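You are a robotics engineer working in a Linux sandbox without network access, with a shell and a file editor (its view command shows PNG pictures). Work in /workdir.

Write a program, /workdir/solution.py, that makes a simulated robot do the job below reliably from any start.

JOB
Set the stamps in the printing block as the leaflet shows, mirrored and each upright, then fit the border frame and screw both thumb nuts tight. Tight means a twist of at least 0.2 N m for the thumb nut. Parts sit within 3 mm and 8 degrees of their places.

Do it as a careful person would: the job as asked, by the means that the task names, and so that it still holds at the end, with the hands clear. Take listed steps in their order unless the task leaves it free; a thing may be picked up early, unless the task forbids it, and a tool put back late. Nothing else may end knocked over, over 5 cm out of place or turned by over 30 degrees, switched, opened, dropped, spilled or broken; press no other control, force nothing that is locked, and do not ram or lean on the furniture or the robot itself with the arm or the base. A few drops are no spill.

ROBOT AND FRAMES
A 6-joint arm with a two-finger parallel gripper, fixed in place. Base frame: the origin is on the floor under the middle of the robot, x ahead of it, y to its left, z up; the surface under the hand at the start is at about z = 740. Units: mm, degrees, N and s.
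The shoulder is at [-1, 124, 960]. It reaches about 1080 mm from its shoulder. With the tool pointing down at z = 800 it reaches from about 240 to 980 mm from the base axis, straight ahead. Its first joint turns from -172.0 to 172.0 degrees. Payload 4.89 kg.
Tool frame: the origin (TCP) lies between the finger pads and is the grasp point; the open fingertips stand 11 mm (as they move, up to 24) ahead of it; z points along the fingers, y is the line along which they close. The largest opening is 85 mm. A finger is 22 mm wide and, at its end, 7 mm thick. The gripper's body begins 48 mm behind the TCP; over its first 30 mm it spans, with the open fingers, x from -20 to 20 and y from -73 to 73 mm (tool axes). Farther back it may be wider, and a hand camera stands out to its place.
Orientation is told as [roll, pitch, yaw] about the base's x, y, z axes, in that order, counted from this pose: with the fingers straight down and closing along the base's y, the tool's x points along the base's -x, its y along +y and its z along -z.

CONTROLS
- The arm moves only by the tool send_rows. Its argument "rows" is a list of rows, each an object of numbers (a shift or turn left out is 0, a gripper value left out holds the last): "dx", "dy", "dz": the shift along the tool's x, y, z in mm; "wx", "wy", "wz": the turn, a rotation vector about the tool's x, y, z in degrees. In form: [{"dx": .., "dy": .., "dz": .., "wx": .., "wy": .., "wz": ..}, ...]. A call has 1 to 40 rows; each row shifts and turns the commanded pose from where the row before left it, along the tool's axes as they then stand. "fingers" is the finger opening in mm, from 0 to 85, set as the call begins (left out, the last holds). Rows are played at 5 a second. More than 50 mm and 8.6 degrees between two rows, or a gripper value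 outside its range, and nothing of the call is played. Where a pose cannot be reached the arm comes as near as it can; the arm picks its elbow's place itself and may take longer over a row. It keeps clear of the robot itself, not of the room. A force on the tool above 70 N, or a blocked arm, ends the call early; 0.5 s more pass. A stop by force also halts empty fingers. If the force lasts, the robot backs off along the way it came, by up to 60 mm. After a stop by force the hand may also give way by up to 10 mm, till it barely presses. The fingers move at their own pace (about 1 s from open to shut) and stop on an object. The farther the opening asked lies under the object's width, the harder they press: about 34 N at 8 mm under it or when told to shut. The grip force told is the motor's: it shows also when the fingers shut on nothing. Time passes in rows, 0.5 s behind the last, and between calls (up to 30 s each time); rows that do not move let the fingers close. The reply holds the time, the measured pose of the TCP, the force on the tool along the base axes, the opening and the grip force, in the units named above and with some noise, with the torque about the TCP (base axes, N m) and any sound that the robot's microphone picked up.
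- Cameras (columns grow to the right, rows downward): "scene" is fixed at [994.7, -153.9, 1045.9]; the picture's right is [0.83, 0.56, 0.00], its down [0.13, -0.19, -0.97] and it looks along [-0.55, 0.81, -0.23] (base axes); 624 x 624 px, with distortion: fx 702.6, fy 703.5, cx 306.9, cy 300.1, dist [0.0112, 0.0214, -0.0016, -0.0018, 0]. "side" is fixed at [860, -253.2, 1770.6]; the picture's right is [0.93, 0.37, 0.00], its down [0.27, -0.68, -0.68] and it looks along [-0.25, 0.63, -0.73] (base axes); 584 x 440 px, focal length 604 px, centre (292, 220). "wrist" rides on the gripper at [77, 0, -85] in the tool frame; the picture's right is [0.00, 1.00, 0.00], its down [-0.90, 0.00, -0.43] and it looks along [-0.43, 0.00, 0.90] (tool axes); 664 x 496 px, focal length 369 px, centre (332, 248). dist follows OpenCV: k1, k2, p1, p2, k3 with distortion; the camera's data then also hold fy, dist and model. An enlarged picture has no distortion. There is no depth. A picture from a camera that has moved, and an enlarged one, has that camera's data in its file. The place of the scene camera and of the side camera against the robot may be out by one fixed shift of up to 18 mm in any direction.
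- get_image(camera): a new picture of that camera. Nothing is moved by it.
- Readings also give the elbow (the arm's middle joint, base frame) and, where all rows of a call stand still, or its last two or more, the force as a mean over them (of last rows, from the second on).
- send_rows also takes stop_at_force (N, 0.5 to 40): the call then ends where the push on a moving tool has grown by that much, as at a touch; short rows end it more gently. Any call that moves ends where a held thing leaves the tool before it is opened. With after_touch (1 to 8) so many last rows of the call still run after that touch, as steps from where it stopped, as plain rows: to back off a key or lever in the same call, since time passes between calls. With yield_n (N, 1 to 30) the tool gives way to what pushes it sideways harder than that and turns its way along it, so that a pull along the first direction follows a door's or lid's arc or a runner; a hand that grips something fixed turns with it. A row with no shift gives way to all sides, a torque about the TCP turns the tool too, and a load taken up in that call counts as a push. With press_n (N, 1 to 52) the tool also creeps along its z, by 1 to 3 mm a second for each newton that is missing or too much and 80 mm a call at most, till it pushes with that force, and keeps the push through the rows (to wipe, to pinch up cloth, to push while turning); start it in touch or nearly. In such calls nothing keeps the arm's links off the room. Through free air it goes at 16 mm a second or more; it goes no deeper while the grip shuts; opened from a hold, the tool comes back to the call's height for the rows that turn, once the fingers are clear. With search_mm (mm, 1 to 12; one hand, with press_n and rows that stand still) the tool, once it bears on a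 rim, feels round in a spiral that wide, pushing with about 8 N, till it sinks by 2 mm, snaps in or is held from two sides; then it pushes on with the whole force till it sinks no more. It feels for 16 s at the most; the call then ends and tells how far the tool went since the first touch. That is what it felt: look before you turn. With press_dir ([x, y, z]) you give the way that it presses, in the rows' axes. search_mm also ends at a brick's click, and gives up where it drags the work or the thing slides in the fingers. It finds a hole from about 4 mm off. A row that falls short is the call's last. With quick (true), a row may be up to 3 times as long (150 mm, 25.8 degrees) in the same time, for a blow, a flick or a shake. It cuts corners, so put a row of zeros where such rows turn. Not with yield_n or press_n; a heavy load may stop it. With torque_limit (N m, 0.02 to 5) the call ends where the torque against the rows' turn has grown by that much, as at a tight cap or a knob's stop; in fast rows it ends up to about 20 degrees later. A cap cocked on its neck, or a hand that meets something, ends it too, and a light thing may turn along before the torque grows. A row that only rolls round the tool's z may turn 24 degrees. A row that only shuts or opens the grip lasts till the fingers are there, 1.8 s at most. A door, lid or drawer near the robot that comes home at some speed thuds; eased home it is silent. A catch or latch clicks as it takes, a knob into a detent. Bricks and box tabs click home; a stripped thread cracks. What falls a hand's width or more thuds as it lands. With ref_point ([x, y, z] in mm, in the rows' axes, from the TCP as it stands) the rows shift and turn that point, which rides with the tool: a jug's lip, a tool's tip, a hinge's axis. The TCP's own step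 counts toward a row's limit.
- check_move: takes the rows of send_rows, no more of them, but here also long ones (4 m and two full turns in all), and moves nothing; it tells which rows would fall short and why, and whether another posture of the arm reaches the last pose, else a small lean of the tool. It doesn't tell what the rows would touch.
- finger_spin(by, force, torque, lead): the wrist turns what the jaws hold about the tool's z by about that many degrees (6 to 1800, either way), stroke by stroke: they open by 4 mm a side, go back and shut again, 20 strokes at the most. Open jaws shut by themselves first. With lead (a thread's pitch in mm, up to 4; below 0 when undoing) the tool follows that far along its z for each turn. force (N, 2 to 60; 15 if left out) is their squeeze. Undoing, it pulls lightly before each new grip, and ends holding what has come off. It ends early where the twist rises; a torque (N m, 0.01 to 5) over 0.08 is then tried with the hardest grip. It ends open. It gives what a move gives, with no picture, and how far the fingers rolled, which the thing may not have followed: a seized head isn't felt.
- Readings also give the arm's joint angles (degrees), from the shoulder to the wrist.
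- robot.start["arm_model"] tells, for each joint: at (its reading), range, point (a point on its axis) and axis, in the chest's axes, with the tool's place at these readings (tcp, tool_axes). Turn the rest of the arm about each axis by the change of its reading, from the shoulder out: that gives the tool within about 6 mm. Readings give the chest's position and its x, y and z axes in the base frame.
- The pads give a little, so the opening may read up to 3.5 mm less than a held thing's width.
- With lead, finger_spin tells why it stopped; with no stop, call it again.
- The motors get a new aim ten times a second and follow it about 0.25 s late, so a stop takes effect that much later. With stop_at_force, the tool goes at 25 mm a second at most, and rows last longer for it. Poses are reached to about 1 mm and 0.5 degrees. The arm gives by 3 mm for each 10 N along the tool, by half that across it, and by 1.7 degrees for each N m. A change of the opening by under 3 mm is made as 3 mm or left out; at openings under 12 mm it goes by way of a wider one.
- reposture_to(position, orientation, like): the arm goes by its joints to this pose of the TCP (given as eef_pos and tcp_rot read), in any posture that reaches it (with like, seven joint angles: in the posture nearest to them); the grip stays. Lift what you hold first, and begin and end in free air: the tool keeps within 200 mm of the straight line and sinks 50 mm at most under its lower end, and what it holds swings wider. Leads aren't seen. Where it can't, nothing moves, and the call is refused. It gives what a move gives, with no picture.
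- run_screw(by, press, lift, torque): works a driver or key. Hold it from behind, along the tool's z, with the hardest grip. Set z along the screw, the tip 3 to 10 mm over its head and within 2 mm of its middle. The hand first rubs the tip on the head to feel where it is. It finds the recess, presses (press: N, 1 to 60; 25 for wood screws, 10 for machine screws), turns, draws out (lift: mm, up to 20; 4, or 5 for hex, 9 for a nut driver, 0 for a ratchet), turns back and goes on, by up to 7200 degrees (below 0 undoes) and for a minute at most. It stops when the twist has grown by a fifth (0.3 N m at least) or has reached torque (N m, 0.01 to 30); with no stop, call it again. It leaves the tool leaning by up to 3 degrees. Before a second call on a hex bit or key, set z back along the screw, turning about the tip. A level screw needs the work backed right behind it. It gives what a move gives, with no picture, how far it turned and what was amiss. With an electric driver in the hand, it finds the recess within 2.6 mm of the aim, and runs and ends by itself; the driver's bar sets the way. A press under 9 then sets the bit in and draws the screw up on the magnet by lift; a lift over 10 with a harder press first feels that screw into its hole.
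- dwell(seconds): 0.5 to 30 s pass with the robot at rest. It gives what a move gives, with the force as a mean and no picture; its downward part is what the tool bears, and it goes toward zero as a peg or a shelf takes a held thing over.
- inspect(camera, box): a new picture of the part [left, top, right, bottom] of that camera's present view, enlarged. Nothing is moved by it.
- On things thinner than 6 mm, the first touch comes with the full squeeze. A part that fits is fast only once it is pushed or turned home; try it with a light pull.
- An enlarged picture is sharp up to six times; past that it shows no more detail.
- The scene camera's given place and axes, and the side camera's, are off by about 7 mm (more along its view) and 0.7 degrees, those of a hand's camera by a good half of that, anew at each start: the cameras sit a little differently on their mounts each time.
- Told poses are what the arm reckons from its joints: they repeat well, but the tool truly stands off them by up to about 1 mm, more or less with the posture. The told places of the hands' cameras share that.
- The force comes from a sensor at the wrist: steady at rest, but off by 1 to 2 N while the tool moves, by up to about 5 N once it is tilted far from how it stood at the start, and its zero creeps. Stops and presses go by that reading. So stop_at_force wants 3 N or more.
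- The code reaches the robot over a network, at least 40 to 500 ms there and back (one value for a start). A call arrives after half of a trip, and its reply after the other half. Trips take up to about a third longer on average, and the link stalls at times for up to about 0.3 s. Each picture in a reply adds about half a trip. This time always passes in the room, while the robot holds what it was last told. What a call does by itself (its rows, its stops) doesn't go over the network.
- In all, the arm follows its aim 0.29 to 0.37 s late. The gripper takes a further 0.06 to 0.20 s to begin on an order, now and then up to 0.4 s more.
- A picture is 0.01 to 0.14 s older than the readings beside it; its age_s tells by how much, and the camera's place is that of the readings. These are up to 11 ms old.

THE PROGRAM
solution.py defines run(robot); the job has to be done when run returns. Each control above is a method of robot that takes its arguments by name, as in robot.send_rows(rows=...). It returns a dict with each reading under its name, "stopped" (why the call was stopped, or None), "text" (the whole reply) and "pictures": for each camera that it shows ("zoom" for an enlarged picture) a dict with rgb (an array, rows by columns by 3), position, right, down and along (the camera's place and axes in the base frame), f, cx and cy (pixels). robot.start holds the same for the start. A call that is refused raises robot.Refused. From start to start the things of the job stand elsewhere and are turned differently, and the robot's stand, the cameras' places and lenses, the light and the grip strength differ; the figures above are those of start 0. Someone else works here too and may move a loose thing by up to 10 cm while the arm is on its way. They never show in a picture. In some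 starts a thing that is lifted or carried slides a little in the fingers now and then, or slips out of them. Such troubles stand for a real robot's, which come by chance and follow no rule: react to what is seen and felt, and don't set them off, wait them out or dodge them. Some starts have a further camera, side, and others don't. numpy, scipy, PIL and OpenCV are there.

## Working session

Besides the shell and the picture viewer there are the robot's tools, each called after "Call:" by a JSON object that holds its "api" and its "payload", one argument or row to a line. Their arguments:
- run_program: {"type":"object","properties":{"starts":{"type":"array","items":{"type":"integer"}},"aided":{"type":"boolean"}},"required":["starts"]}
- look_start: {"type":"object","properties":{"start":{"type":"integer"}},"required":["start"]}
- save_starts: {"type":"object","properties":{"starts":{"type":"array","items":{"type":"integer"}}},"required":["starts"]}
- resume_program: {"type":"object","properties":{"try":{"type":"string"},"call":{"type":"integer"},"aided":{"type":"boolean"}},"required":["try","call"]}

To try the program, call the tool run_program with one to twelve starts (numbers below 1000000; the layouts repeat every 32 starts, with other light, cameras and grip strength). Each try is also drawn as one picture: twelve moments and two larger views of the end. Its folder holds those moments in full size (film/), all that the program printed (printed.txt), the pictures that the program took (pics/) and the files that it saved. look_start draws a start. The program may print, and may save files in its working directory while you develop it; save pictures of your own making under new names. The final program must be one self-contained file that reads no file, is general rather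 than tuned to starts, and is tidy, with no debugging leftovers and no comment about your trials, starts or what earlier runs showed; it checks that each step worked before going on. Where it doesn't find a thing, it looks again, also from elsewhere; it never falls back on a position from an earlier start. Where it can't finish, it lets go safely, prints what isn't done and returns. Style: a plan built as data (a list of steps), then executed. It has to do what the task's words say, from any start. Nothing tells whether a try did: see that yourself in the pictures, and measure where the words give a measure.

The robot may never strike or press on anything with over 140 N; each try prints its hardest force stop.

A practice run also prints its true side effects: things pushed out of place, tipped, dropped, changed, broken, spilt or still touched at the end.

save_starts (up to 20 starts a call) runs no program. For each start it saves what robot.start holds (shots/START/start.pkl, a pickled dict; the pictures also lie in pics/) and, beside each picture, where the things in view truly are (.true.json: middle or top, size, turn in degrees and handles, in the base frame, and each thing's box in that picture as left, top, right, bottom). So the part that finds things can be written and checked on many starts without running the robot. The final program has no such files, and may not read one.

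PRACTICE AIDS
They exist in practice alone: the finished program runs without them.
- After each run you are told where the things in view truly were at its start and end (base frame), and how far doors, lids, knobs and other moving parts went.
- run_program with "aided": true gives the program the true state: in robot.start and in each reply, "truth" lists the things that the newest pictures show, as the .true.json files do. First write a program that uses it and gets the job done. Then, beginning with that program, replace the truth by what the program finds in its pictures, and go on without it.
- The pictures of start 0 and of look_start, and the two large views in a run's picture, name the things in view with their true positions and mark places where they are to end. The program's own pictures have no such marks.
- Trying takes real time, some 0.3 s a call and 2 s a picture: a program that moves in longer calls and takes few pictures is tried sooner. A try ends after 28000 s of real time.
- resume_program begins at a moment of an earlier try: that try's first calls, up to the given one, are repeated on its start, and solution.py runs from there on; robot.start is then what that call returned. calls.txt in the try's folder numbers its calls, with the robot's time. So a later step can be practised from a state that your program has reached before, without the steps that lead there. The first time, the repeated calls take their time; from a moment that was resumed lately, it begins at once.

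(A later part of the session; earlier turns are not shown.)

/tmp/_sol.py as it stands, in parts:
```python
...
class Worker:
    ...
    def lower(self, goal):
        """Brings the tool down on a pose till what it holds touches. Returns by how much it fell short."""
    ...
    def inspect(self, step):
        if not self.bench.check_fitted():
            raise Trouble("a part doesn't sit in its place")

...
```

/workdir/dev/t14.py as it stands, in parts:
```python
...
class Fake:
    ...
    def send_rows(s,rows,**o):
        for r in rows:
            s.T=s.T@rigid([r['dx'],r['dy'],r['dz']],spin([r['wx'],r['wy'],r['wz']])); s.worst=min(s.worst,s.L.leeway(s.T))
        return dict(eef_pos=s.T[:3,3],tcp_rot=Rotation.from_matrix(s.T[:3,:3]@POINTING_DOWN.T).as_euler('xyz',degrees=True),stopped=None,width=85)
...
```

```bash
cd /workdir; sed -n '318,420p' runs/020_start6/log.txt | cut -c1-150
```

```text
1613s #892 sits nut None 0.91 [-0.2  0.   0.   0.7  0.6 -0.1]
1613s #892 STEP screw the right thumb nut tight
1621s #898 study nut None -> None 0.86 [ 91.2 818.8 750.1] 179.94 0.59
1621s #898 shift nut None 76.70 tilt 39.95 50.00 to [123.9 703.4 761.3] 90.00 open 38.40
1632s #900 hover nut None 0.92 [0.1 0.4 0. ] 0.09
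1647s #908 grip 26.80 37.00 [0.9, 0.0, -0.4] [ 0.1 -0.1 -0.2 -0.1 -0.2 -0.4]
1654s #912 hold nut None 0.84 [-0.3 -0.   0.3] [ 0.   0.1 -0. ] 26.80
1662s #915 lowered [-0.9  0.5  1.9] [-0.6, -2.2, 0.8] stopped in row 7: the force on the tool changed by as much as was asked; the commanded pose now 
1676s #924 study nut None -> None 0.85 [123.1 705.5 761.3] 89.98 2.15
1676s #924 shift nut None 10.25 tilt 49.98 40.00 to [123.9 703.4 757.2] 0.00 open 38.40
1681s #926 hover nut None 0.88 [-0.2 -0.3 -0. ] 0.03
1694s #933 grip 25.90 37.00 [0.6, -0.3, -0.7] [ 0.1  0.2  0.3 -0.  -0.4  0. ]
1702s #937 hold nut None 0.87 [-0.4  0.3  0.7] [-0.1 -0.4  0.1] 25.90
1709s #940 lowered [1.4 0.9 0.2] [-0.6, -1.9, 0.3] stopped in row 9: the force on the tool changed by as much as was asked; the commanded pose now lie
1723s #949 study nut None -> None 0.90 [125.4 703.8 757.3] 0.02 1.54
1726s #951 hover nut None 0.87 [-0.1 -0.2  0.1] 0.08
1736s #955 grip 26.50 36.80 [-0.9, -1.4, -0.8] [ 0.2 -0.  -0.2  0.   0.3 -0.1]
1743s #959 hold nut None 0.94 [ 0.5  0.1 -0.5] [ 0.  -0.6  0. ] 26.50
1743s #960 block 0.56 [ 2.4  0.2  2.9 -0.7 -0.9  1. ]
1743s #960 line up 25 [ 0.7 -2.1 -3.9 -0.9  0.8 -0.8]
1747s #962   settled [-0.2 -0.2 -0.   0.1  0.3  0.2]
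1749s #964 block 0.61 [ 1.3  0.8  0.6  0.1  0.1 -0.7]
1749s #964 line up 12.00 [ 0.8  1.3 -0.8  0.2  0.2  0.9]
1754s #968   settled [-0.   0.5  0.3 -0.2 -0.1 -0.1]
1756s #969 inserted 5.90 [-0.9, -1.1, -0.2] stopped in row 6: the force on the tool changed by as much as was asked; the commanded pose now lies on th
1764s #970 started 281.04 None [0.0, -0.8, -0.7] 26.50
1766s #971 not caught [-0.6, -0.7, -1.6]
1778s #975 hold nut None 0.93 [ 0.1  0.  -0.1] [-0.1 -0.3 -0. ] 26.50
1778s #976 block 0.57 [-0.9 -0.6 -0.2 -0.4 -0.2  0.7]
1778s #976 line up 25 [-0.8 -1.4  0.4 -0.2  0.1 -0.8]
1784s #980   settled [-0.5  0.  -0.1  0.2  0.4 -0.2]
1786s #982 block 0.61 [ 1.2  0.6  0.6 -0.2  0.1 -0.1]
1786s #982 line up 12.00 [ 0.7  0.6 -0.8  0.   0.2 -0.1]
1787s #983   settled [-0.1  0.1 -0.   0.   0.2 -0.2]
1790s #984 inserted 6.21 [-0.5, -0.5, -0.2] stopped in row 6: the force on the tool changed by as much as was asked; the commanded pose now lies on th
1798s #985 started 281.54 None [-0.2, -1.3, -0.2] 26.50
1800s #986 not caught [0.3, -0.6, -1.2]
1811s #990 hold nut None 0.93 [ 0.   0.  -0.1] [-0.1 -0.3 -0. ] 26.50
1811s #991 block 0.59 [-0.8 -0.6 -0.7 -0.1 -0.3  0.2]
1811s #991 line up 25 [-1.7 -0.1 -0.  -0.4  0.7  0. ]
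1814s #993   settled [-0.2 -0.3  0.4 -0.1  0.3  0. ]
1816s #995 block 0.61 [ 0.5  0.4  0.3  0.1  0.  -0.6]
1816s #995 line up 12.00 [ 0.1  1.1  0.3 -0.   0.3  0.6]
1819s #997   settled [ 0.4 -0.2 -0.1 -0.3 -0.   0.1]
1822s #998 inserted 6.00 [-0.6, -0.3, -0.7] stopped in row 6: the force on the tool changed by as much as was asked; the commanded pose now lies on th
1830s #999 started 281.05 None [-0.3, -1.0, -0.3] 26.50
1832s #1000 not caught [-0.4, -0.9, -1.1]
1841s #1002 TROUBLE the nut doesn't catch the thread
1853s #1006 lowered [-1.1 -1.2  0.4] [-0.7, -1.4, -0.8] stopped in row 8: the force on the tool changed by as much as was asked; the commanded pose no
1904s #1053 block 0.31 [-1.   0.2 -0.7  1.2  0.  -0.3]
1919s #1060 block 0.60 [-0.  -0.  -1.1  0.9 -0.2 -0. ]
1919s #1060 sits frame None 0.95 [ 1.3  1.1  1.1 -0.7  0.1  0. ]
1919s #1060 sits stamp E 0.93 [ 0.7  0.4 -0.  -0.3  0.1 -0.2]
1919s #1060 sits stamp R 0.91 [ 0.4 -0.1 -0.  -0.1  0.2  0.3]
1919s #1060 sits stamp A 0.92 [ 0.3  0.2 -0.1 -0.6  0.2  0.2]
1919s #1060 sits stamp * 0.88 [ 0.3  0.3 -0.3  0.1 -1.  -0. ]
1919s #1060 sits stamp U 0.93 [ 0.1  0.4 -0.2 -0.5  0.   0. ]
1919s #1060 sits stamp O 0.90 [-0.3  0.1 -0.3  0.2  0.1 -0.2]
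1919s #1060 sits stamp Y 0.91 [ 0.7 -0.4 -0.3 -0.6  0.1  0.1]
1919s #1060 sits stamp D 0.91 [ 0.   0.2  0.  -0.4 -0.4  0.2]
1919s #1060 sits stamp E 0.93 [ 0.6 -0.5  0.1 -0.4 -0.1  0.2]
1919s #1060 sits stamp T 0.90 [ 0.3  0.   0.1 -0.3  0.  -0.2]
1919s #1060 sits stamp I 0.92 [-0.6  0.4  0.3  0.2 -0.4  0. ]
1919s #1060 sits stamp V 0.92 [-0.1 -0.3  0.4 -0.5  0.1 -0.1]
1919s #1060 sits stamp N 0.93 [ 0.1 -0.4  0.2 -0.6  0.  -0.2]
1919s #1060 sits stamp I 0.93 [ 0.4  0.5  0.1  0.7 -0.3  0.2]
1919s #1060 sits nut None 0.00 [ 0. -0.  0.  0. -0. -0.]
1927s #1066 sits nut None 0.91 [-0.3  0.2  1.5  0.6 -0.   0.2]
1927s #1066 spot nut None 0.68 [124.5 703.  757.2] 0.03
1927s #1066 STEP screw the right thumb nut tight
1940s #1072 study nut None -> None 0.88 [124.6 702.5 757.3] 0.04 0.46
1949s #1074 hover nut None 0.87 [-0.3 -0.1  0.1] 0.17
1966s #1084 grip 26.80 36.50 [0.0, -1.6, 0.1] [ 0.6 -0.4  0.2  0.   0.1  0.3]
1974s #1088 hold nut None 0.95 [ 0.6 -0.2 -0.4] [ 0.1 -0.4  0. ] 26.80
1974s #1089 block 0.76 [-0.4 -0.4 -0.1 -0.2 -0.1  0.1]
1974s #1089 line up 25 [-1.6  1.8  1.5 -0.3  0.2  0.2]
1977s #1091   settled [ 0.1  0.3  0.3 -0.1 -0.3  0.2]
1979s #1093 block 0.80 [ 0.4  0.6  0.1  0.1 -0.1 -0.2]
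1979s #1093 line up 12.00 [ 0.3  0.6 -0.6  0.  -0.1  0.4]
1985s #1097   settled [-0.3  0.4 -0.   0.  -0.1  0.4]
1987s #1098 inserted 7.00 [0.0, -0.7, -1.1] stopped in row 6: the force on the tool changed by as much as was asked; the commanded pose now lies on th
1994s #1099 started 270.88 None [-0.3, -1.4, -3.8] 26.80
1996s #1100 caught [-1.2, -2.3, -1.4]
1998s #1102 block 0.87 [ 0.2 -0.7  0.  -0.1  0.1  0.2]
2065s #1106 spin None 890.00 40.30 [0.2, -0.05, 0.05] 150.01
2065s #1107 block 0.87 [-0.1 -0.1 -0.2 -0.   0.  -0. ]
2130s #1110 spin None 900.00 40.30 [0.09, -0.13, 0.06] 150.15
2134s #1113 block 0.84 [-0. -0.  0. -0. -0.  0.]
2142s #1118 block 0.81 [-0.2  0.   0.4  0.1  0.3 -0.1]
2156s #1122 twist 49.90 25.90 [0.24, -0.02, 0.08] None
2176s #1129 twist 49.20 26.80 [0.23, -0.14, 0.23] None
2187s #1133 twist 12.31 25.90 [0.2, -0.03, -0.19] stopped in row 11: the torque grew by the amount asked; the commanded pose is now the measured one
2196s #1137 twist 12.31 25.90 [0.16, 0.11, 0.0] stopped in row 11: the torque grew by the amount asked; the commanded pose is now the measured one
2208s #1146 block 0.81 [ 0.4 -0.1 -0.6 -0.4 -0.5 -0. ]
2208s #1146 sits nut None 0.92 [-0.2  0.3  0.2 -0.1  0.6  0.4]
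2208s #1146 STEP check the finished block
2215s #1153 block 0.83 [-0.5  0.1  0.7  0.5  0.5  0. ]
2215s #1153 sits frame None 0.95 [ 1.1  1.1  1.  -0.6 -0.1 -0. ]
2215s #1153 sits stamp E 0.91 [ 0.6  0.5 -0.7 -0.6 -0.  -0.2]
2215s #1153 sits stamp R 0.91 [ 0.3  0.1 -0.7 -0.4  0.2  0.2]
2215s #1153 sits stamp A 0.91 [ 0.3  0.5 -0.8 -0.6  0.1  0.1]
2215s #1153 sits stamp * 0.87 [ 0.1  0.4 -0.9  0.1 -1.1 -0. ]
2215s #1153 sits stamp U 0.94 [ 0.3  0.6 -0.6 -0.6 -0.2  0. ]
```

```bash
cd /workdir; sed -n '1,26p;56,64p;186,222p' runs/020_start6/log.txt | cut -c1-150; echo; sed -n '228,262p' runs/020_start20/log.txt | cut -c1-150
```

```text
0s #0 STEP find the block and the parts
54s #36 calibrated 0.88 [355.4 524.3 763.1   0.1  -0.  -45. ] [ 1.3 -5.7 -7.5 -0.6  0.4 -0.1]
107s #81 block 0.87 [-0.1  0.3 -0.1  0.   0.   0. ]
107s #81 frame 0.94 [422.6 730.2 748.5  -0.   -0.2 139.8]
107s #81 spot stamp O 0.99 [217.7 833.6 760.1] 0.04
107s #81 spot stamp E 0.93 [241.  813.  760.1] 0.01
107s #81 spot nut None 0.76 [ 91.4 819.4 750.1] 179.95
107s #81 spot stamp R 0.99 [566.3 313.8 760. ] 0.03
107s #81 spot stamp * 0.79 [160. 601. 752.] 0.08
107s #81 spot stamp D 0.94 [527.4 342.8 760. ] 0.02
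107s #81 spot stamp T 0.93 [177.4 814.6 760. ] 0.07
107s #81 spot stamp E 1.00 [551.5 543.6 760.1] 0.02
107s #81 spot stamp I 0.95 [250.2 851.9 760.1] 0.09
107s #81 spot stamp N 0.98 [588.3 277.7 760. ] 0.06
107s #81 spot stamp A 0.99 [361.9 651.1 760.2] 0.04
107s #81 spot stamp I 1.00 [487.9 420.6 760.1] 0.04
107s #81 spot stamp V 0.91 [103.1 658.9 749. ] 90.03
107s #81 spot nut None 0.70 [704.1 443.3 757.2] 0.04
107s #81 spot stamp U 0.97 [629.2 306.9 760. ] 0.06
107s #81 spot stamp Y 0.95 [673.2 352.7 760. ] 0.08
107s #81 STEP set the stamp E in row 1, pocket 1
145s #87 study stamp E -> E 1.06 [241.  813.1 760.1] 0.02 0.03
145s #87 shift stamp E 14.32 tilt 0.02 0.00 to [213.9 743.4 760. ] 0.00 open 28.00
149s #89 hover stamp E 0.97 [ 0.1 -0.2  0. ] 0.04
167s #99 grip 18.00 37.00 [-0.6, 0.1, -0.1] [-0.7  0.5 -0.5  0.2  0.2 -0.1]
172s #103 hold stamp E 0.97 [-0.2  0.5 -0.7] [ 0.1 -0.2 -0.4] 18.00
300s #177 study stamp A -> None 0.05 [361.3 651.4 760.2] 179.96 0.60
300s #177 TROUBLE the stamp is no longer where it was
349s #222 block 0.80 [-0.2  0.2  0.2  0.2 -0.  -0. ]
359s #229 block 0.86 [ 0.1 -0.  -0.2  0.1 -0.1  0. ]
359s #229 sits stamp E 0.92 [ 0.4  0.4 -0.1 -0.1  0.1 -0.2]
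359s #229 sits stamp R 0.91 [ 0.1  0.  -0.2  0.   0.1  0.4]
359s #229 frame 0.95 [422.6 730.3 748.4  -0.   -0.1 139.8]
371s #235 study stamp V -> A 0.97 [103.4 658.6 749.1] 90.04 0.39
371s #235 spot stamp A 1.02 [431.3 621.2 760.1] 0.03
916s #552 grip 18.00 37.10 [-1.0, 0.2, -0.2] [-0.3 -0.6  0.5  0.4 -0.1 -0. ]
923s #556 hold stamp I 0.92 [-0.2 -1.  -0.7] [-0.2  0.2 -0.2] 18.00
923s #557 block 0.85 [ 0.4  0.4  0.3  0.1  0.  -0. ]
923s #557 line up 36.50 [ 0.3  0.5  0.5  0.3 -0.2  0.1]
929s #561   settled [-0.7 -0.7 -0.5  0.2  0.2  0.1]
932s #563 block 0.88 [-0.3  0.1 -0.1 -0.   0.   0. ]
932s #563 line up 11.00 [-0.6  0.1  0.1  0.2  0.3  0.1]
938s #567   settled [-0.4  0.1  0.5  0.2  0.3  0.1]
942s #569 inserted -1.00 [-0.7, -0.9, 2.0] None
946s #573 block 0.83 [ 0.  -0.4  0.  -0.   0.   0. ]
946s #573 sits stamp I 0.96 [-0.6  0.2  0.   0.2  0.3 -0.3]
946s #573 STEP set the stamp V in row 2, pocket 5
955s #579 study stamp A -> A 0.96 [102.8 659.3 749. ] 90.03 0.89
955s #579 shift stamp A 36.76 tilt 40.03 50.00 to [ 93.9 643.4 752. ] 0.00 open 28.00
966s #582 hover stamp A 0.99 [ 0.4 -0.   0. ] 0.07
982s #591 grip 18.00 37.20 [-0.5, -0.5, -0.4] [-0.4  0.2 -0.1  0.1  0.3 -0.2]
990s #595 hold stamp A 0.98 [-0.1  0.1 -0.1] [ 0.1  0.4 -0.2] 18.00
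998s #598 lowered [-0.1  1.2 -0.5] [0.5, 0.7, 0.5] stopped in row 10: the force on the tool changed by as much as was asked; the commanded pose now li
1003s #601 TROUBLE no stamp for this step is to be seen
1048s #646 block 0.72 [-0.1  0.5 -0.4  0.2 -0.   0. ]
1058s #653 block 0.80 [ 0.3  0.  -0.1 -0.  -0.2 -0. ]
1058s #653 sits stamp E 0.92 [ 0.6  0.4 -0.  -0.3  0.  -0.2]
1058s #653 sits stamp R 0.91 [ 0.3  0.1 -0.1  0.1  0.3  0.3]
1058s #653 sits stamp A 0.90 [ 0.3  0.4 -0.4 -0.5  0.1  0.2]
1058s #653 sits stamp * 0.87 [ 0.2  0.3 -0.6  0.1 -0.9 -0.1]
1058s #653 sits stamp U 0.92 [ 0.1  0.6 -0.4 -0.4  0.1 -0.1]
1058s #653 sits stamp O 0.91 [-0.3  0.  -0.5  0.2  0.1 -0.1]
1058s #653 sits stamp Y 0.89 [ 0.8 -0.3 -0.6 -0.3  0.1 -0. ]
1058s #653 sits stamp D 0.91 [-0.   0.2  0.  -0.3 -0.4  0.2]
1058s #653 sits stamp E 0.93 [ 0.5 -0.5  0.  -0.3 -0.   0.1]
1058s #653 sits stamp T 0.90 [ 0.2 -0.   0.  -0.3  0.1 -0.3]
1058s #653 sits stamp I 0.91 [-0.6  0.4 -0.2  0.2 -0.5 -0. ]
1058s #653 frame 0.94 [422.6 730.3 748.5  -0.   -0.3 139.8]
1071s #659 study stamp A -> V 1.06 [ 94.3 644.3 752. ] 0.05 0.94
1071s #659 STEP set the stamp V in row 2, pocket 5
1080s #665 study stamp V -> V 1.06 [ 94.4 644.2 752.1] 0.08 0.05
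1088s #667 hover stamp V 0.96 [-0.7 -0.   0. ] 0.08

1054s #708 sits stamp I 0.97 [-0.1  0.2  0.   0.1  0.4  0. ]
1054s #708 STEP set the stamp V in row 2, pocket 5
1064s #714 study stamp A -> A 0.91 [108.9 802.9 749. ] 90.03 0.17
1064s #714 shift stamp A 55.20 tilt 0.04 0.00 to [147.3 749.9 757. ] 90.00 open 28.00
1068s #716 hover stamp A 0.92 [0.6 0.2 0. ] 0.17
1079s #722 grip 18.00 32.40 [0.5, 0.4, 0.7] [-0.  -0.3 -0.4 -0.   0.3 -0.1]
1085s #726 hold stamp A 0.63 [ 3.2  0.1 -0.5] [ 0.  15.5  0.1] 18.00
1092s #729 lowered [-0.6 -0.1  2.1] [0.6, 1.1, -0.7] stopped in row 7: the force on the tool changed by as much as was asked; the commanded pose now l
1104s #738 study stamp A -> A 0.93 [139.7 751.1 757. ] 90.04 7.62
1104s #738 shift stamp A 24.98 tilt 40.04 50.00 to [147.3 749.9 760. ] 0.00 open 28.00
1113s #740 hover stamp A 0.70 [ 0.2 -0.5 -0. ] 0.02
1122s #744 grip 18.00 32.70 [0.5, -0.9, 2.2] [ 0.5  0.1  0.   0.2 -0.1 -0.2]
1129s #748 hold stamp A 0.73 [-0.1 -0.3  0.4] [ 0.1 -0.2 -0.4] 18.00
1136s #751 lowered [-0.2  0.   0.5] [4.6, 0.9, -1.2] stopped in row 8: the force on the tool changed by as much as was asked; the commanded pose now l
1141s #754 TROUBLE no stamp for this step is to be seen
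1178s #799 block 0.66 [-0.4 -0.1 -0.   0.5 -0.2 -0. ]
1186s #806 block 0.76 [ 0.2 -0.5 -0.4 -0.3 -0.  -0. ]
1186s #806 sits stamp E 0.83 [ 0.4  0.2 -0.   0.1 -0.1 -0. ]
1186s #806 sits stamp R 0.80 [ 0.8 -0.3 -0.   0.1  0.2  0.6]
1186s #806 sits stamp A 0.86 [ 0.7  0.4 -0.6 -0.3  0.3  0.2]
1186s #806 sits stamp * 0.79 [-0.3  0.3 -0.5 -0.2 -0.6  0.2]
1186s #806 sits stamp U 0.84 [ 0.7 -0.1 -0.4 -0.4 -0.3 -0.4]
1186s #806 sits stamp O 0.82 [-0.2  0.2 -0.5  0.1  0.1 -0.5]
1186s #806 sits stamp Y 0.83 [-0.3 -0.3 -0.1 -0.1  0.  -0.3]
1186s #806 sits stamp D 0.84 [ 0.3 -0.2 -0.1 -0.1 -0.3  0.1]
1186s #806 sits stamp E 0.86 [ 0.2  0.2 -0.   0.  -0.1 -0.4]
1186s #806 sits stamp T 0.88 [ 0.6  0.3 -0.5 -0.1  0.   0.1]
1186s #806 sits stamp I 0.86 [ 0.   0.3 -0.5 -0.  -0.1 -0.3]
1186s #806 frame 0.92 [495.2 666.  748.5   0.2   0.  135.1]
1197s #812 study stamp A -> V 1.05 [145.5 750.4 760. ] 0.03 1.82
1197s #812 STEP set the stamp V in row 2, pocket 5
1204s #818 study stamp V -> V 1.04 [145.5 750.5 760. ] 0.06 0.11
1211s #820 hover stamp V 0.94 [-0.2  0.7  0. ] 0.06
1221s #825 grip 18.00 33.00 [0.2, 0.9, 0.6] [ 0.2  0.  -0.5  0.1  0.1  0.1]
1228s #829 hold stamp V 0.92 [ 0.6 -0.3 -0.4] [-0.2 -0.1 -0.1] 18.00
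```

```bash
cd /workdir; cat dev/rl.py; cat runs/020_start6/printed.txt | tail -30 | cut -c1-300; grep -h twist runs/020_*/log.txt | grep torque | cut -c1-70 | head -50
```

```text
from resume import *
def picmap(run):
    d=f'/workdir/runs/{run}'; calls=[l.split() for l in open(d+'/calls.txt')]
    pc=[int(c[0]) for c in calls if len(c)>3 and c[3] in('get_image','inspect')]
    fs=sorted([f for f in glob.glob(d+'/pics/*.png') if not f.split('/')[-1].startswith('000_')],key=lambda f:int(f.split('/')[-1].split('_')[0]))
    n=min(len(pc),len(fs)); return dict(zip(pc[-n:],fs[-n:]))
class Run:
    def __init__(s,run):
        s.M=picmap(run); s.S=states(run); s.lens=Lens(); s.lens.error=s.S[-1]['lens']
    def view(s,c,opening=85): return View(rawpic(s.M[c]),s.lens,opening)
    def things(s,c):
        k=[x for x in s.S if x['call']<=c][-1]
        return [Thing(t[0],{'block':BLOCK,'frame':FRAME,'nut':NUT}.get(t[0]) or STAMPS[t[2]],t[1],t[2],False,t[3],t[4] if len(t)>4 else None) for t in k['things']]
    def show(s,cs,cols=3,scale=.6): mont([rawpic(s.M[c])['rgb'] for c in cs],'/workdir/pics/v.png',cols,scale)
set the stamp A in row 1, pocket 3: the stamp is no longer where it was
set the stamp V in row 2, pocket 5: no stamp for this step is to be seen
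screw the right thumb nut tight: the nut doesn't catch the thread
All steps are done.
1224s #670 twist 11.35 26.40 [0.0, -0.06, 0.01] stopped in row 10: the
1233s #674 twist 11.55 26.40 [0.03, -0.03, 0.0] stopped in row 11: the
1587s #794 twist 11.00 26.40 [-0.13, -0.08, 0.01] stopped in row 10: t
1596s #798 twist 11.50 26.40 [-0.01, 0.04, -0.04] stopped in row 11: t
1341s #692 twist 11.86 26.20 [0.01, 0.28, -0.04] stopped in row 11: th
1350s #696 twist 11.95 26.20 [-0.1, 0.26, -0.05] stopped in row 11: th
1620s #765 twist 14.24 26.20 [-0.03, 0.2, -0.03] stopped in row 13: th
1630s #770 twist 14.34 26.20 [0.0, 0.2, -0.02] stopped in row 13: the 
1546s #897 twist 2.17 26.20 [-0.07, -0.09, -0.08] stopped in row 3: th
1552s #901 twist 1.25 25.90 [-0.03, -0.05, -0.2] stopped in row 3: the
1817s #979 twist 17.25 26.90 [-0.13, 0.09, -0.07] stopped in row 15: t
1826s #983 twist 12.46 25.90 [-0.13, 0.03, -0.16] stopped in row 11: t
1630s #808 twist 11.61 26.50 [-0.04, 0.02, -0.02] stopped in row 11: t
1639s #812 twist 12.49 26.50 [0.08, -0.03, 0.0] stopped in row 11: the
1910s #884 twist 32.80 26.50 [0.16, -0.07, 0.04] stopped in row 28: th
1921s #891 twist 1.71 26.50 [0.15, 0.04, -0.01] stopped in row 3: the 
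1366s #826 twist 33.21 25.90 [-0.02, 0.12, -0.21] stopped in row 28: t
1375s #831 twist 3.83 25.90 [0.1, 0.27, -0.16] stopped in row 5: the t
1623s #900 twist 39.50 25.90 [0.08, 0.03, -0.14] stopped in row 33: th
1636s #907 twist 9.93 25.90 [0.1, 0.11, -0.05] stopped in row 9: the t
1628s #1016 twist 7.26 26.40 [-0.1, 0.05, -0.02] stopped in row 7: the
1634s #1020 twist 4.76 26.00 [-0.06, 0.1, -0.12] stopped in row 5: the
1861s #1080 twist 44.51 26.90 [0.04, -0.02, -0.15] stopped in row 38: 
1870s #1085 twist 7.02 26.00 [-0.07, -0.08, -0.14] stopped in row 7: t
1384s #829 twist 23.14 26.00 [0.05, -0.07, -0.17] stopped in row 20: t
1391s #834 twist 0.85 26.40 [0.13, -0.06, -0.14] stopped in row 3: the
1632s #898 twist 18.18 26.00 [0.22, -0.03, -0.3] stopped in row 16: th
1640s #905 twist 0.70 26.80 [0.13, -0.1, -0.25] stopped in row 3: the 
1488s #903 twist 28.03 26.70 [-0.2, 0.04, -0.08] stopped in row 25: th
1500s #907 twist 25.92 26.50 [-0.23, 0.2, 0.02] stopped in row 22: the
1784s #1000 twist 40.57 25.90 [-0.04, -0.08, 0.0] stopped in row 34: t
1794s #1004 twist 12.17 25.90 [-0.19, 0.11, -0.01] stopped in row 11: 
1356s #773 twist 25.09 26.40 [-0.14, 0.02, -0.02] stopped in row 22: t
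1367s #777 twist 24.38 26.40 [-0.05, -0.02, -0.05] stopped in row 21: 
1602s #842 twist 46.83 26.40 [-0.1, 0.05, -0.03] stopped in row 39: th
1613s #846 twist 18.93 26.40 [-0.09, -0.01, -0.01] stopped in row 17: 
1392s #791 twist 43.92 26.40 [-0.06, -0.26, 0.05] stopped in row 36: t
1402s #795 twist 13.15 26.00 [0.08, -0.16, -0.14] stopped in row 12: t
1640s #857 twist 21.38 26.00 [0.15, -0.06, -0.03] stopped in row 18: t
1653s #861 twist 27.78 26.40 [-0.08, -0.18, -0.07] stopped in row 24: 
1588s #877 twist 43.12 25.90 [0.2, -0.2, -0.04] stopped in row 36: the
1601s #883 twist 13.32 25.90 [0.12, -0.16, -0.04] stopped in row 12: t
2187s #1133 twist 12.31 25.90 [0.2, -0.03, -0.19] stopped in row 11: t
2196s #1137 twist 12.31 25.90 [0.16, 0.11, 0.0] stopped in row 11: the
1204s #728 twist 8.72 26.50 [0.21, 0.05, -0.03] stopped in row 9: the 
1215s #735 twist 8.41 26.50 [0.24, 0.05, -0.08] stopped in row 8: the 
1440s #793 twist 38.26 26.50 [0.17, 0.1, -0.05] stopped in row 32: the
1448s #797 twist 8.46 26.50 [0.13, 0.12, 0.0] stopped in row 8: the to
```

```bash
cd /workdir; grep -n -E "spin|twist|started|caught|STEP screw" runs/020_start3/log.txt runs/020_start22/log.txt | cut -c1-170; sed -n '755,785p' runs/020_start3/calls.txt | cut -c1-260; cat dev/resume.py; ls dev
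```

```text
runs/020_start3/log.txt:275:1129s #717 STEP screw the left thumb nut tight
runs/020_start3/log.txt:287:1186s #748 started 304.52 None [0.0, 1.0, -3.3] 26.00
runs/020_start3/log.txt:288:1188s #749 caught [-0.2, 0.5, -1.7]
runs/020_start3/log.txt:290:1256s #756 spin None 890.00 39.70 [-0.09, -0.02, 0.01] 149.85
runs/020_start3/log.txt:292:1320s #759 spin None 900.00 40.30 [-0.11, -0.05, 0.0] 149.89
runs/020_start3/log.txt:295:1343s #769 twist 49.89 26.70 [-0.04, 0.05, 0.02] None
runs/020_start3/log.txt:296:1356s #773 twist 25.09 26.40 [-0.14, 0.02, -0.02] stopped in row 22: the torque grew by the amount asked; the commanded pose is now the measur
runs/020_start3/log.txt:297:1367s #777 twist 24.38 26.40 [-0.05, -0.02, -0.05] stopped in row 21: the torque grew by the amount asked; the commanded pose is now the measu
runs/020_start3/log.txt:300:1378s #786 STEP screw the right thumb nut tight
runs/020_start3/log.txt:312:1426s #813 started 293.35 None [-0.3, 0.8, -4.3] 26.00
runs/020_start3/log.txt:313:1428s #814 caught [-0.5, 0.5, -0.3]
runs/020_start3/log.txt:315:1496s #821 spin None 890.00 40.30 [-0.13, 0.03, 0.0] 150.37
runs/020_start3/log.txt:317:1562s #827 spin None 900.00 39.70 [-0.08, -0.04, 0.01] 150.33
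runs/020_start3/log.txt:320:1586s #838 twist 49.93 27.30 [-0.15, 0.0, 0.01] None
runs/020_start3/log.txt:321:1602s #842 twist 46.83 26.40 [-0.1, 0.05, -0.03] stopped in row 39: the torque grew by the amount asked; the commanded pose is now the measure
runs/020_start3/log.txt:322:1613s #846 twist 18.93 26.40 [-0.09, -0.01, -0.01] stopped in row 17: the torque grew by the amount asked; the commanded pose is now the measu
runs/020_start22/log.txt:312:1248s #842 STEP screw the left thumb nut tight
runs/020_start22/log.txt:324:1300s #871 started 260.91 None [-0.1, 1.2, -2.2] 25.90
runs/020_start22/log.txt:325:1301s #872 caught [-0.2, 0.9, -0.4]
runs/020_start22/log.txt:327:1366s #876 spin None 890.00 39.20 [-0.23, 0.08, 0.0] 150.30
runs/020_start22/log.txt:329:1430s #879 spin None 900.00 39.20 [-0.17, 0.05, 0.02] 150.29
runs/020_start22/log.txt:332:1458s #892 twist 49.83 26.70 [-0.21, 0.02, 0.05] None
runs/020_start22/log.txt:333:1476s #899 twist 49.73 26.50 [-0.22, 0.01, 0.04] None
runs/020_start22/log.txt:334:1488s #903 twist 28.03 26.70 [-0.2, 0.04, -0.08] stopped in row 25: the torque grew by the amount asked; the commanded pose is now the measur
runs/020_start22/log.txt:335:1500s #907 twist 25.92 26.50 [-0.23, 0.2, 0.02] stopped in row 22: the torque grew by the amount asked; the commanded pose is now the measure
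runs/020_start22/log.txt:338:1510s #916 STEP screw the right thumb nut tight
runs/020_start22/log.txt:350:1556s #947 started 289.25 None [0.3, 1.6, 0.5] 25.90
runs/020_start22/log.txt:351:1558s #948 not caught [0.1, 1.4, 0.0]
runs/020_start22/log.txt:360:1587s #962 started 288.31 None [-1.0, 7.4, -4.3] 25.90
runs/020_start22/log.txt:361:1588s #963 caught [-1.6, 5.1, -0.4]
runs/020_start22/log.txt:363:1658s #970 spin None 890.00 39.20 [-0.16, 0.09, 0.02] 149.08
runs/020_start22/log.txt:365:1723s #973 spin None 900.00 40.50 [-0.1, 0.01, 0.01] 148.35
runs/020_start22/log.txt:368:1747s #986 twist 49.87 26.50 [-0.07, 0.07, 0.04] None
runs/020_start22/log.txt:369:1764s #993 twist 49.97 26.70 [-0.18, 0.24, 0.05] None
runs/020_start22/log.txt:370:1784s #1000 twist 40.57 25.90 [-0.04, -0.08, 0.0] stopped in row 34: the torque grew by the amount asked; the commanded pose is now the measu
runs/020_start22/log.txt:371:1794s #1004 twist 12.17 25.90 [-0.19, 0.11, -0.01] stopped in row 11: the torque grew by the amount asked; the commanded pose is now the meas
755 1194.5 s send_rows
756 1256.5 s finger_spin
757 1256.6 s get_image
758 1257.9 s send_rows
759 1320.3 s finger_spin
760 1321.8 s send_rows
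761 1323.3 s send_rows
762 1323.5 s get_image
763 1328.4 s send_rows
764 1329.5 s send_rows
765 1330.7 s send_rows
766 1330.9 s get_image
767 1332.3 s send_rows
768 1334.1 s send_rows
769 1342.9 s send_rows
770 1344.6 s send_rows
771 1347.2 s send_rows
772 1348.9 s send_rows
773 1355.9 s send_rows
774 1357.5 s send_rows
775 1359.2 s send_rows
776 1361.0 s send_rows
777 1367.4 s send_rows
778 1369.1 s send_rows
779 1371.7 s send_rows
780 1371.8 s get_image
781 1373.7 s send_rows
782 1373.8 s inspect
783 1375.9 s send_rows
784 1376.1 s inspect
785 1378.1 s send_rows
# usage: resume.py RUN CALL -> solution.py that goes on from the state saved at that call (or the last before)
from dv import *
import base64,zlib
def states(run):
    o=open(f'/workdir/runs/{run}/states.pkl','rb'); L=[]
    while True:
        try: L.append(pickle.load(o))
        except EOFError: return L
if __name__=='__main__':
    run,call=sys.argv[1],int(sys.argv[2]); k=[s for s in states(run) if s['call']<=call][-1]; print('state of call',k['call'])
    s0=start(int(run.split('start')[1])%32)
    k['start']={x:s0[x] for x in('arm_model','chest position')}
    extra='''
import pickle,zlib,base64
_K=pickle.loads(zlib.decompress(base64.b64decode(%r)))
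_init=Arm.__init__
def _arm_init(s,robot):
    class R:
        start={**_K['start'],**{k:v for k,v in robot.start.items() if k not in _K['start']},'pictures':{'wrist':{'f':_K['focal'],'rgb':np.zeros((496,664,3))}}}
    _init(s,R); s.robot=robot; s.linkage.__dict__.update(_K['linkage'])
Arm.__init__=_arm_init
def _restore(w,plan):
    b=w.bench; w.arm.lens.error=_K['lens']; b.grey=_K['grey']; w.arm.room=b.room=Room(_K['board']); b.scans=1
    b.room.cloth=np.unpackbits(_K['cloth'])[:680*680].reshape(680,680).repeat(2,0).repeat(2,1)>0
    b.cloth_in=lambda v:b.room.cloth
    for kind,pose,letter,i,*seat in _K['things']:
        t=Thing(kind,{'block':BLOCK,'frame':FRAME,'nut':NUT}.get(kind) or STAMPS[letter],pose,letter,False,plan[i] if i else None)
        if kind=='block': b.block=t; continue
        if i: t.seat=min(seatings(t,plan[i].seat),key=lambda s:apart(b.block.pose@s,pose)[1])
        if kind=='frame': b.frame=t
        else: b.parts.append(t)
    b.room.furnish(b.things); w.finished.add(plan[0])
    if b.frame and b.frame.step: w.finished.add(plan[15])
TRIES_PER_STEP=%d
'''%(base64.b64encode(zlib.compress(pickle.dumps(k))).decode(),int(sys.argv[3]) if len(sys.argv)>3 else 2)
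    open('/workdir/solution.py','w').write(source()+extra)
acc.pkl
build.py
cal.pkl
cal005.npy
d13.py
dv.py
ed.py
g.py
geo1.py
geo2.py
hs.py
lib0.py
lib1.py
mont.py
partsa.pkl
partsb.pkl
resume.py
rl.py
room.pkl
sm.py
t1.py
t10.py
t11.py
t12.py
t13.py
t14.py
t15.py
t16.py
t2.py
t3.py
t4.py
t5.py
t6.py
t7.py
t8.py
t9.py
truth.py
x_19.py
x_collect.py
x_probe.py
```

```bash
cd /workdir; cp solution.py /tmp/solution_dev020.py; cat > solution.py <<'EOF'
import numpy as np
def run(robot):
    Z=[{"dx":0}]
    def show(tag,r): 
        with open("log.txt","a") as o: o.write(f"{tag} yaw {r['tcp_rot'][2]:.1f} w {r['width']} g {r['grip_force']} M {r['moment']} F {r['force']} {r['stopped'] or ''} {[l for l in r['text'].splitlines() if 'sound' in l.lower() or 'heard' in l.lower()]}\n")
    r=robot.dwell(seconds=1); show("begin",r)
    for k in range(4):
        robot.inspect(camera="wrist",box=[232,230,432,380])
        m0=r['moment'][2]; total=0
        for i in range(30):
            r=robot.send_rows(rows=[{"wz":2.0}]+Z*2); total+=2; show(f"  {k} {total}",r)
            if abs(r['moment'][2]-m0)>(0.3,0.3,0.42,0.42)[k] or r['stopped']: break
        r=robot.dwell(seconds=3); show("  dwell",r)
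        robot.inspect(camera="wrist",box=[232,230,432,380])
        r=robot.send_rows(rows=Z*3,fingers=34.4); show("open",r)
        robot.inspect(camera="wrist",box=[232,230,432,380])
        n=int(total//5+1)
        r=robot.send_rows(rows=[{"wz":-total/n}]*n+Z); show("back",r)
        robot.inspect(camera="wrist",box=[232,230,432,380])
        r=robot.send_rows(rows=Z*3,fingers=0.0); show("shut",r)
EOF
```

```text
(no output)
```

Call:
{"api": "resume_program", "payload": {
  "try": "020_start3",
  "call": 772,
  "aided": true
}}

```text
start 3: the program ran to its end; ended at 1558 s after 153 calls; force stops 0; side effects: type nut0 is still touched; picture: runs/021_start3/film.png
truly, at the start (base frame, mm): printing block middle [453.0, 394.0, 761.0], turned 154.0 degrees; letter y stamp middle [788.0, 367.0, 761.0], turned -53.0 degrees; letter o stamp middle [340.0, 651.0, 761.0], turned 132.0 degrees; letter u stamp middle [750.0, 378.0, 761.0], turned -50.0 degrees; flower stamp middle [217.0, 714.0, 749.0], turned -123.0 degrees; letter a stamp middle [430.0, 701.0, 761.0], turned 135.0 degrees; letter r stamp middle [694.0, 268.0, 761.0], turned 81.0 degrees; letter e stamp middle [735.0, 464.0, 761.0], turned -176.0 degrees; letter i stamp middle [650.0, 289.0, 761.0], turned 73.0 degrees; letter n stamp middle [800.0, 282.0, 761.0], turned 75.0 degrees; letter v stamp middle [246.0, 516.0, 753.0], turned -39.0 degrees; letter i stamp middle [283.0, 655.0, 761.0], turned 176.0 degrees; letter t stamp middle [366.0, 752.0, 761.0], turned -7.0 degrees; letter e stamp middle [290.0, 767.0, 749.0], turned -13.0 degrees; letter d stamp middle [725.0, 206.0, 761.0], turned 16.0 degrees; border frame middle [567.0, 525.0, 756.0], turned -45.0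 degrees
truly, at the end (base frame, mm): printing block middle [453.0, 394.0, 761.0], turned 154.0 degrees; letter y stamp middle [386.0, 404.0, 767.0], turned 154.0 degrees; letter o stamp middle [406.0, 395.0, 767.0], turned 154.0 degrees; letter u stamp middle [425.0, 385.0, 767.0], turned 154.0 degrees; flower stamp middle [444.0, 376.0, 767.0], turned -116.0 degrees; letter a stamp middle [464.0, 366.0, 767.0], turned 154.0 degrees; letter r stamp middle [483.0, 356.0, 767.0], turned 153.0 degrees; letter e stamp middle [503.0, 347.0, 767.0], turned 154.0 degrees; letter i stamp middle [404.0, 440.0, 767.0], turned -26.0 degrees; letter n stamp middle [424.0, 430.0, 767.0], turned 154.0 degrees; letter v stamp middle [443.0, 421.0, 767.0], turned 154.0 degrees; letter i stamp middle [462.0, 412.0, 767.0], turned 154.0 degrees; letter t stamp middle [482.0, 402.0, 767.0], turned 154.0 degrees; letter e stamp middle [502.0, 393.0, 767.0], turned 154.0 degrees; letter d stamp middle [520.0, 383.0, 767.0], turned 154.0 degrees; border frame middle [453.0, 394.0, 771.0], turned 154.0 degrees
```

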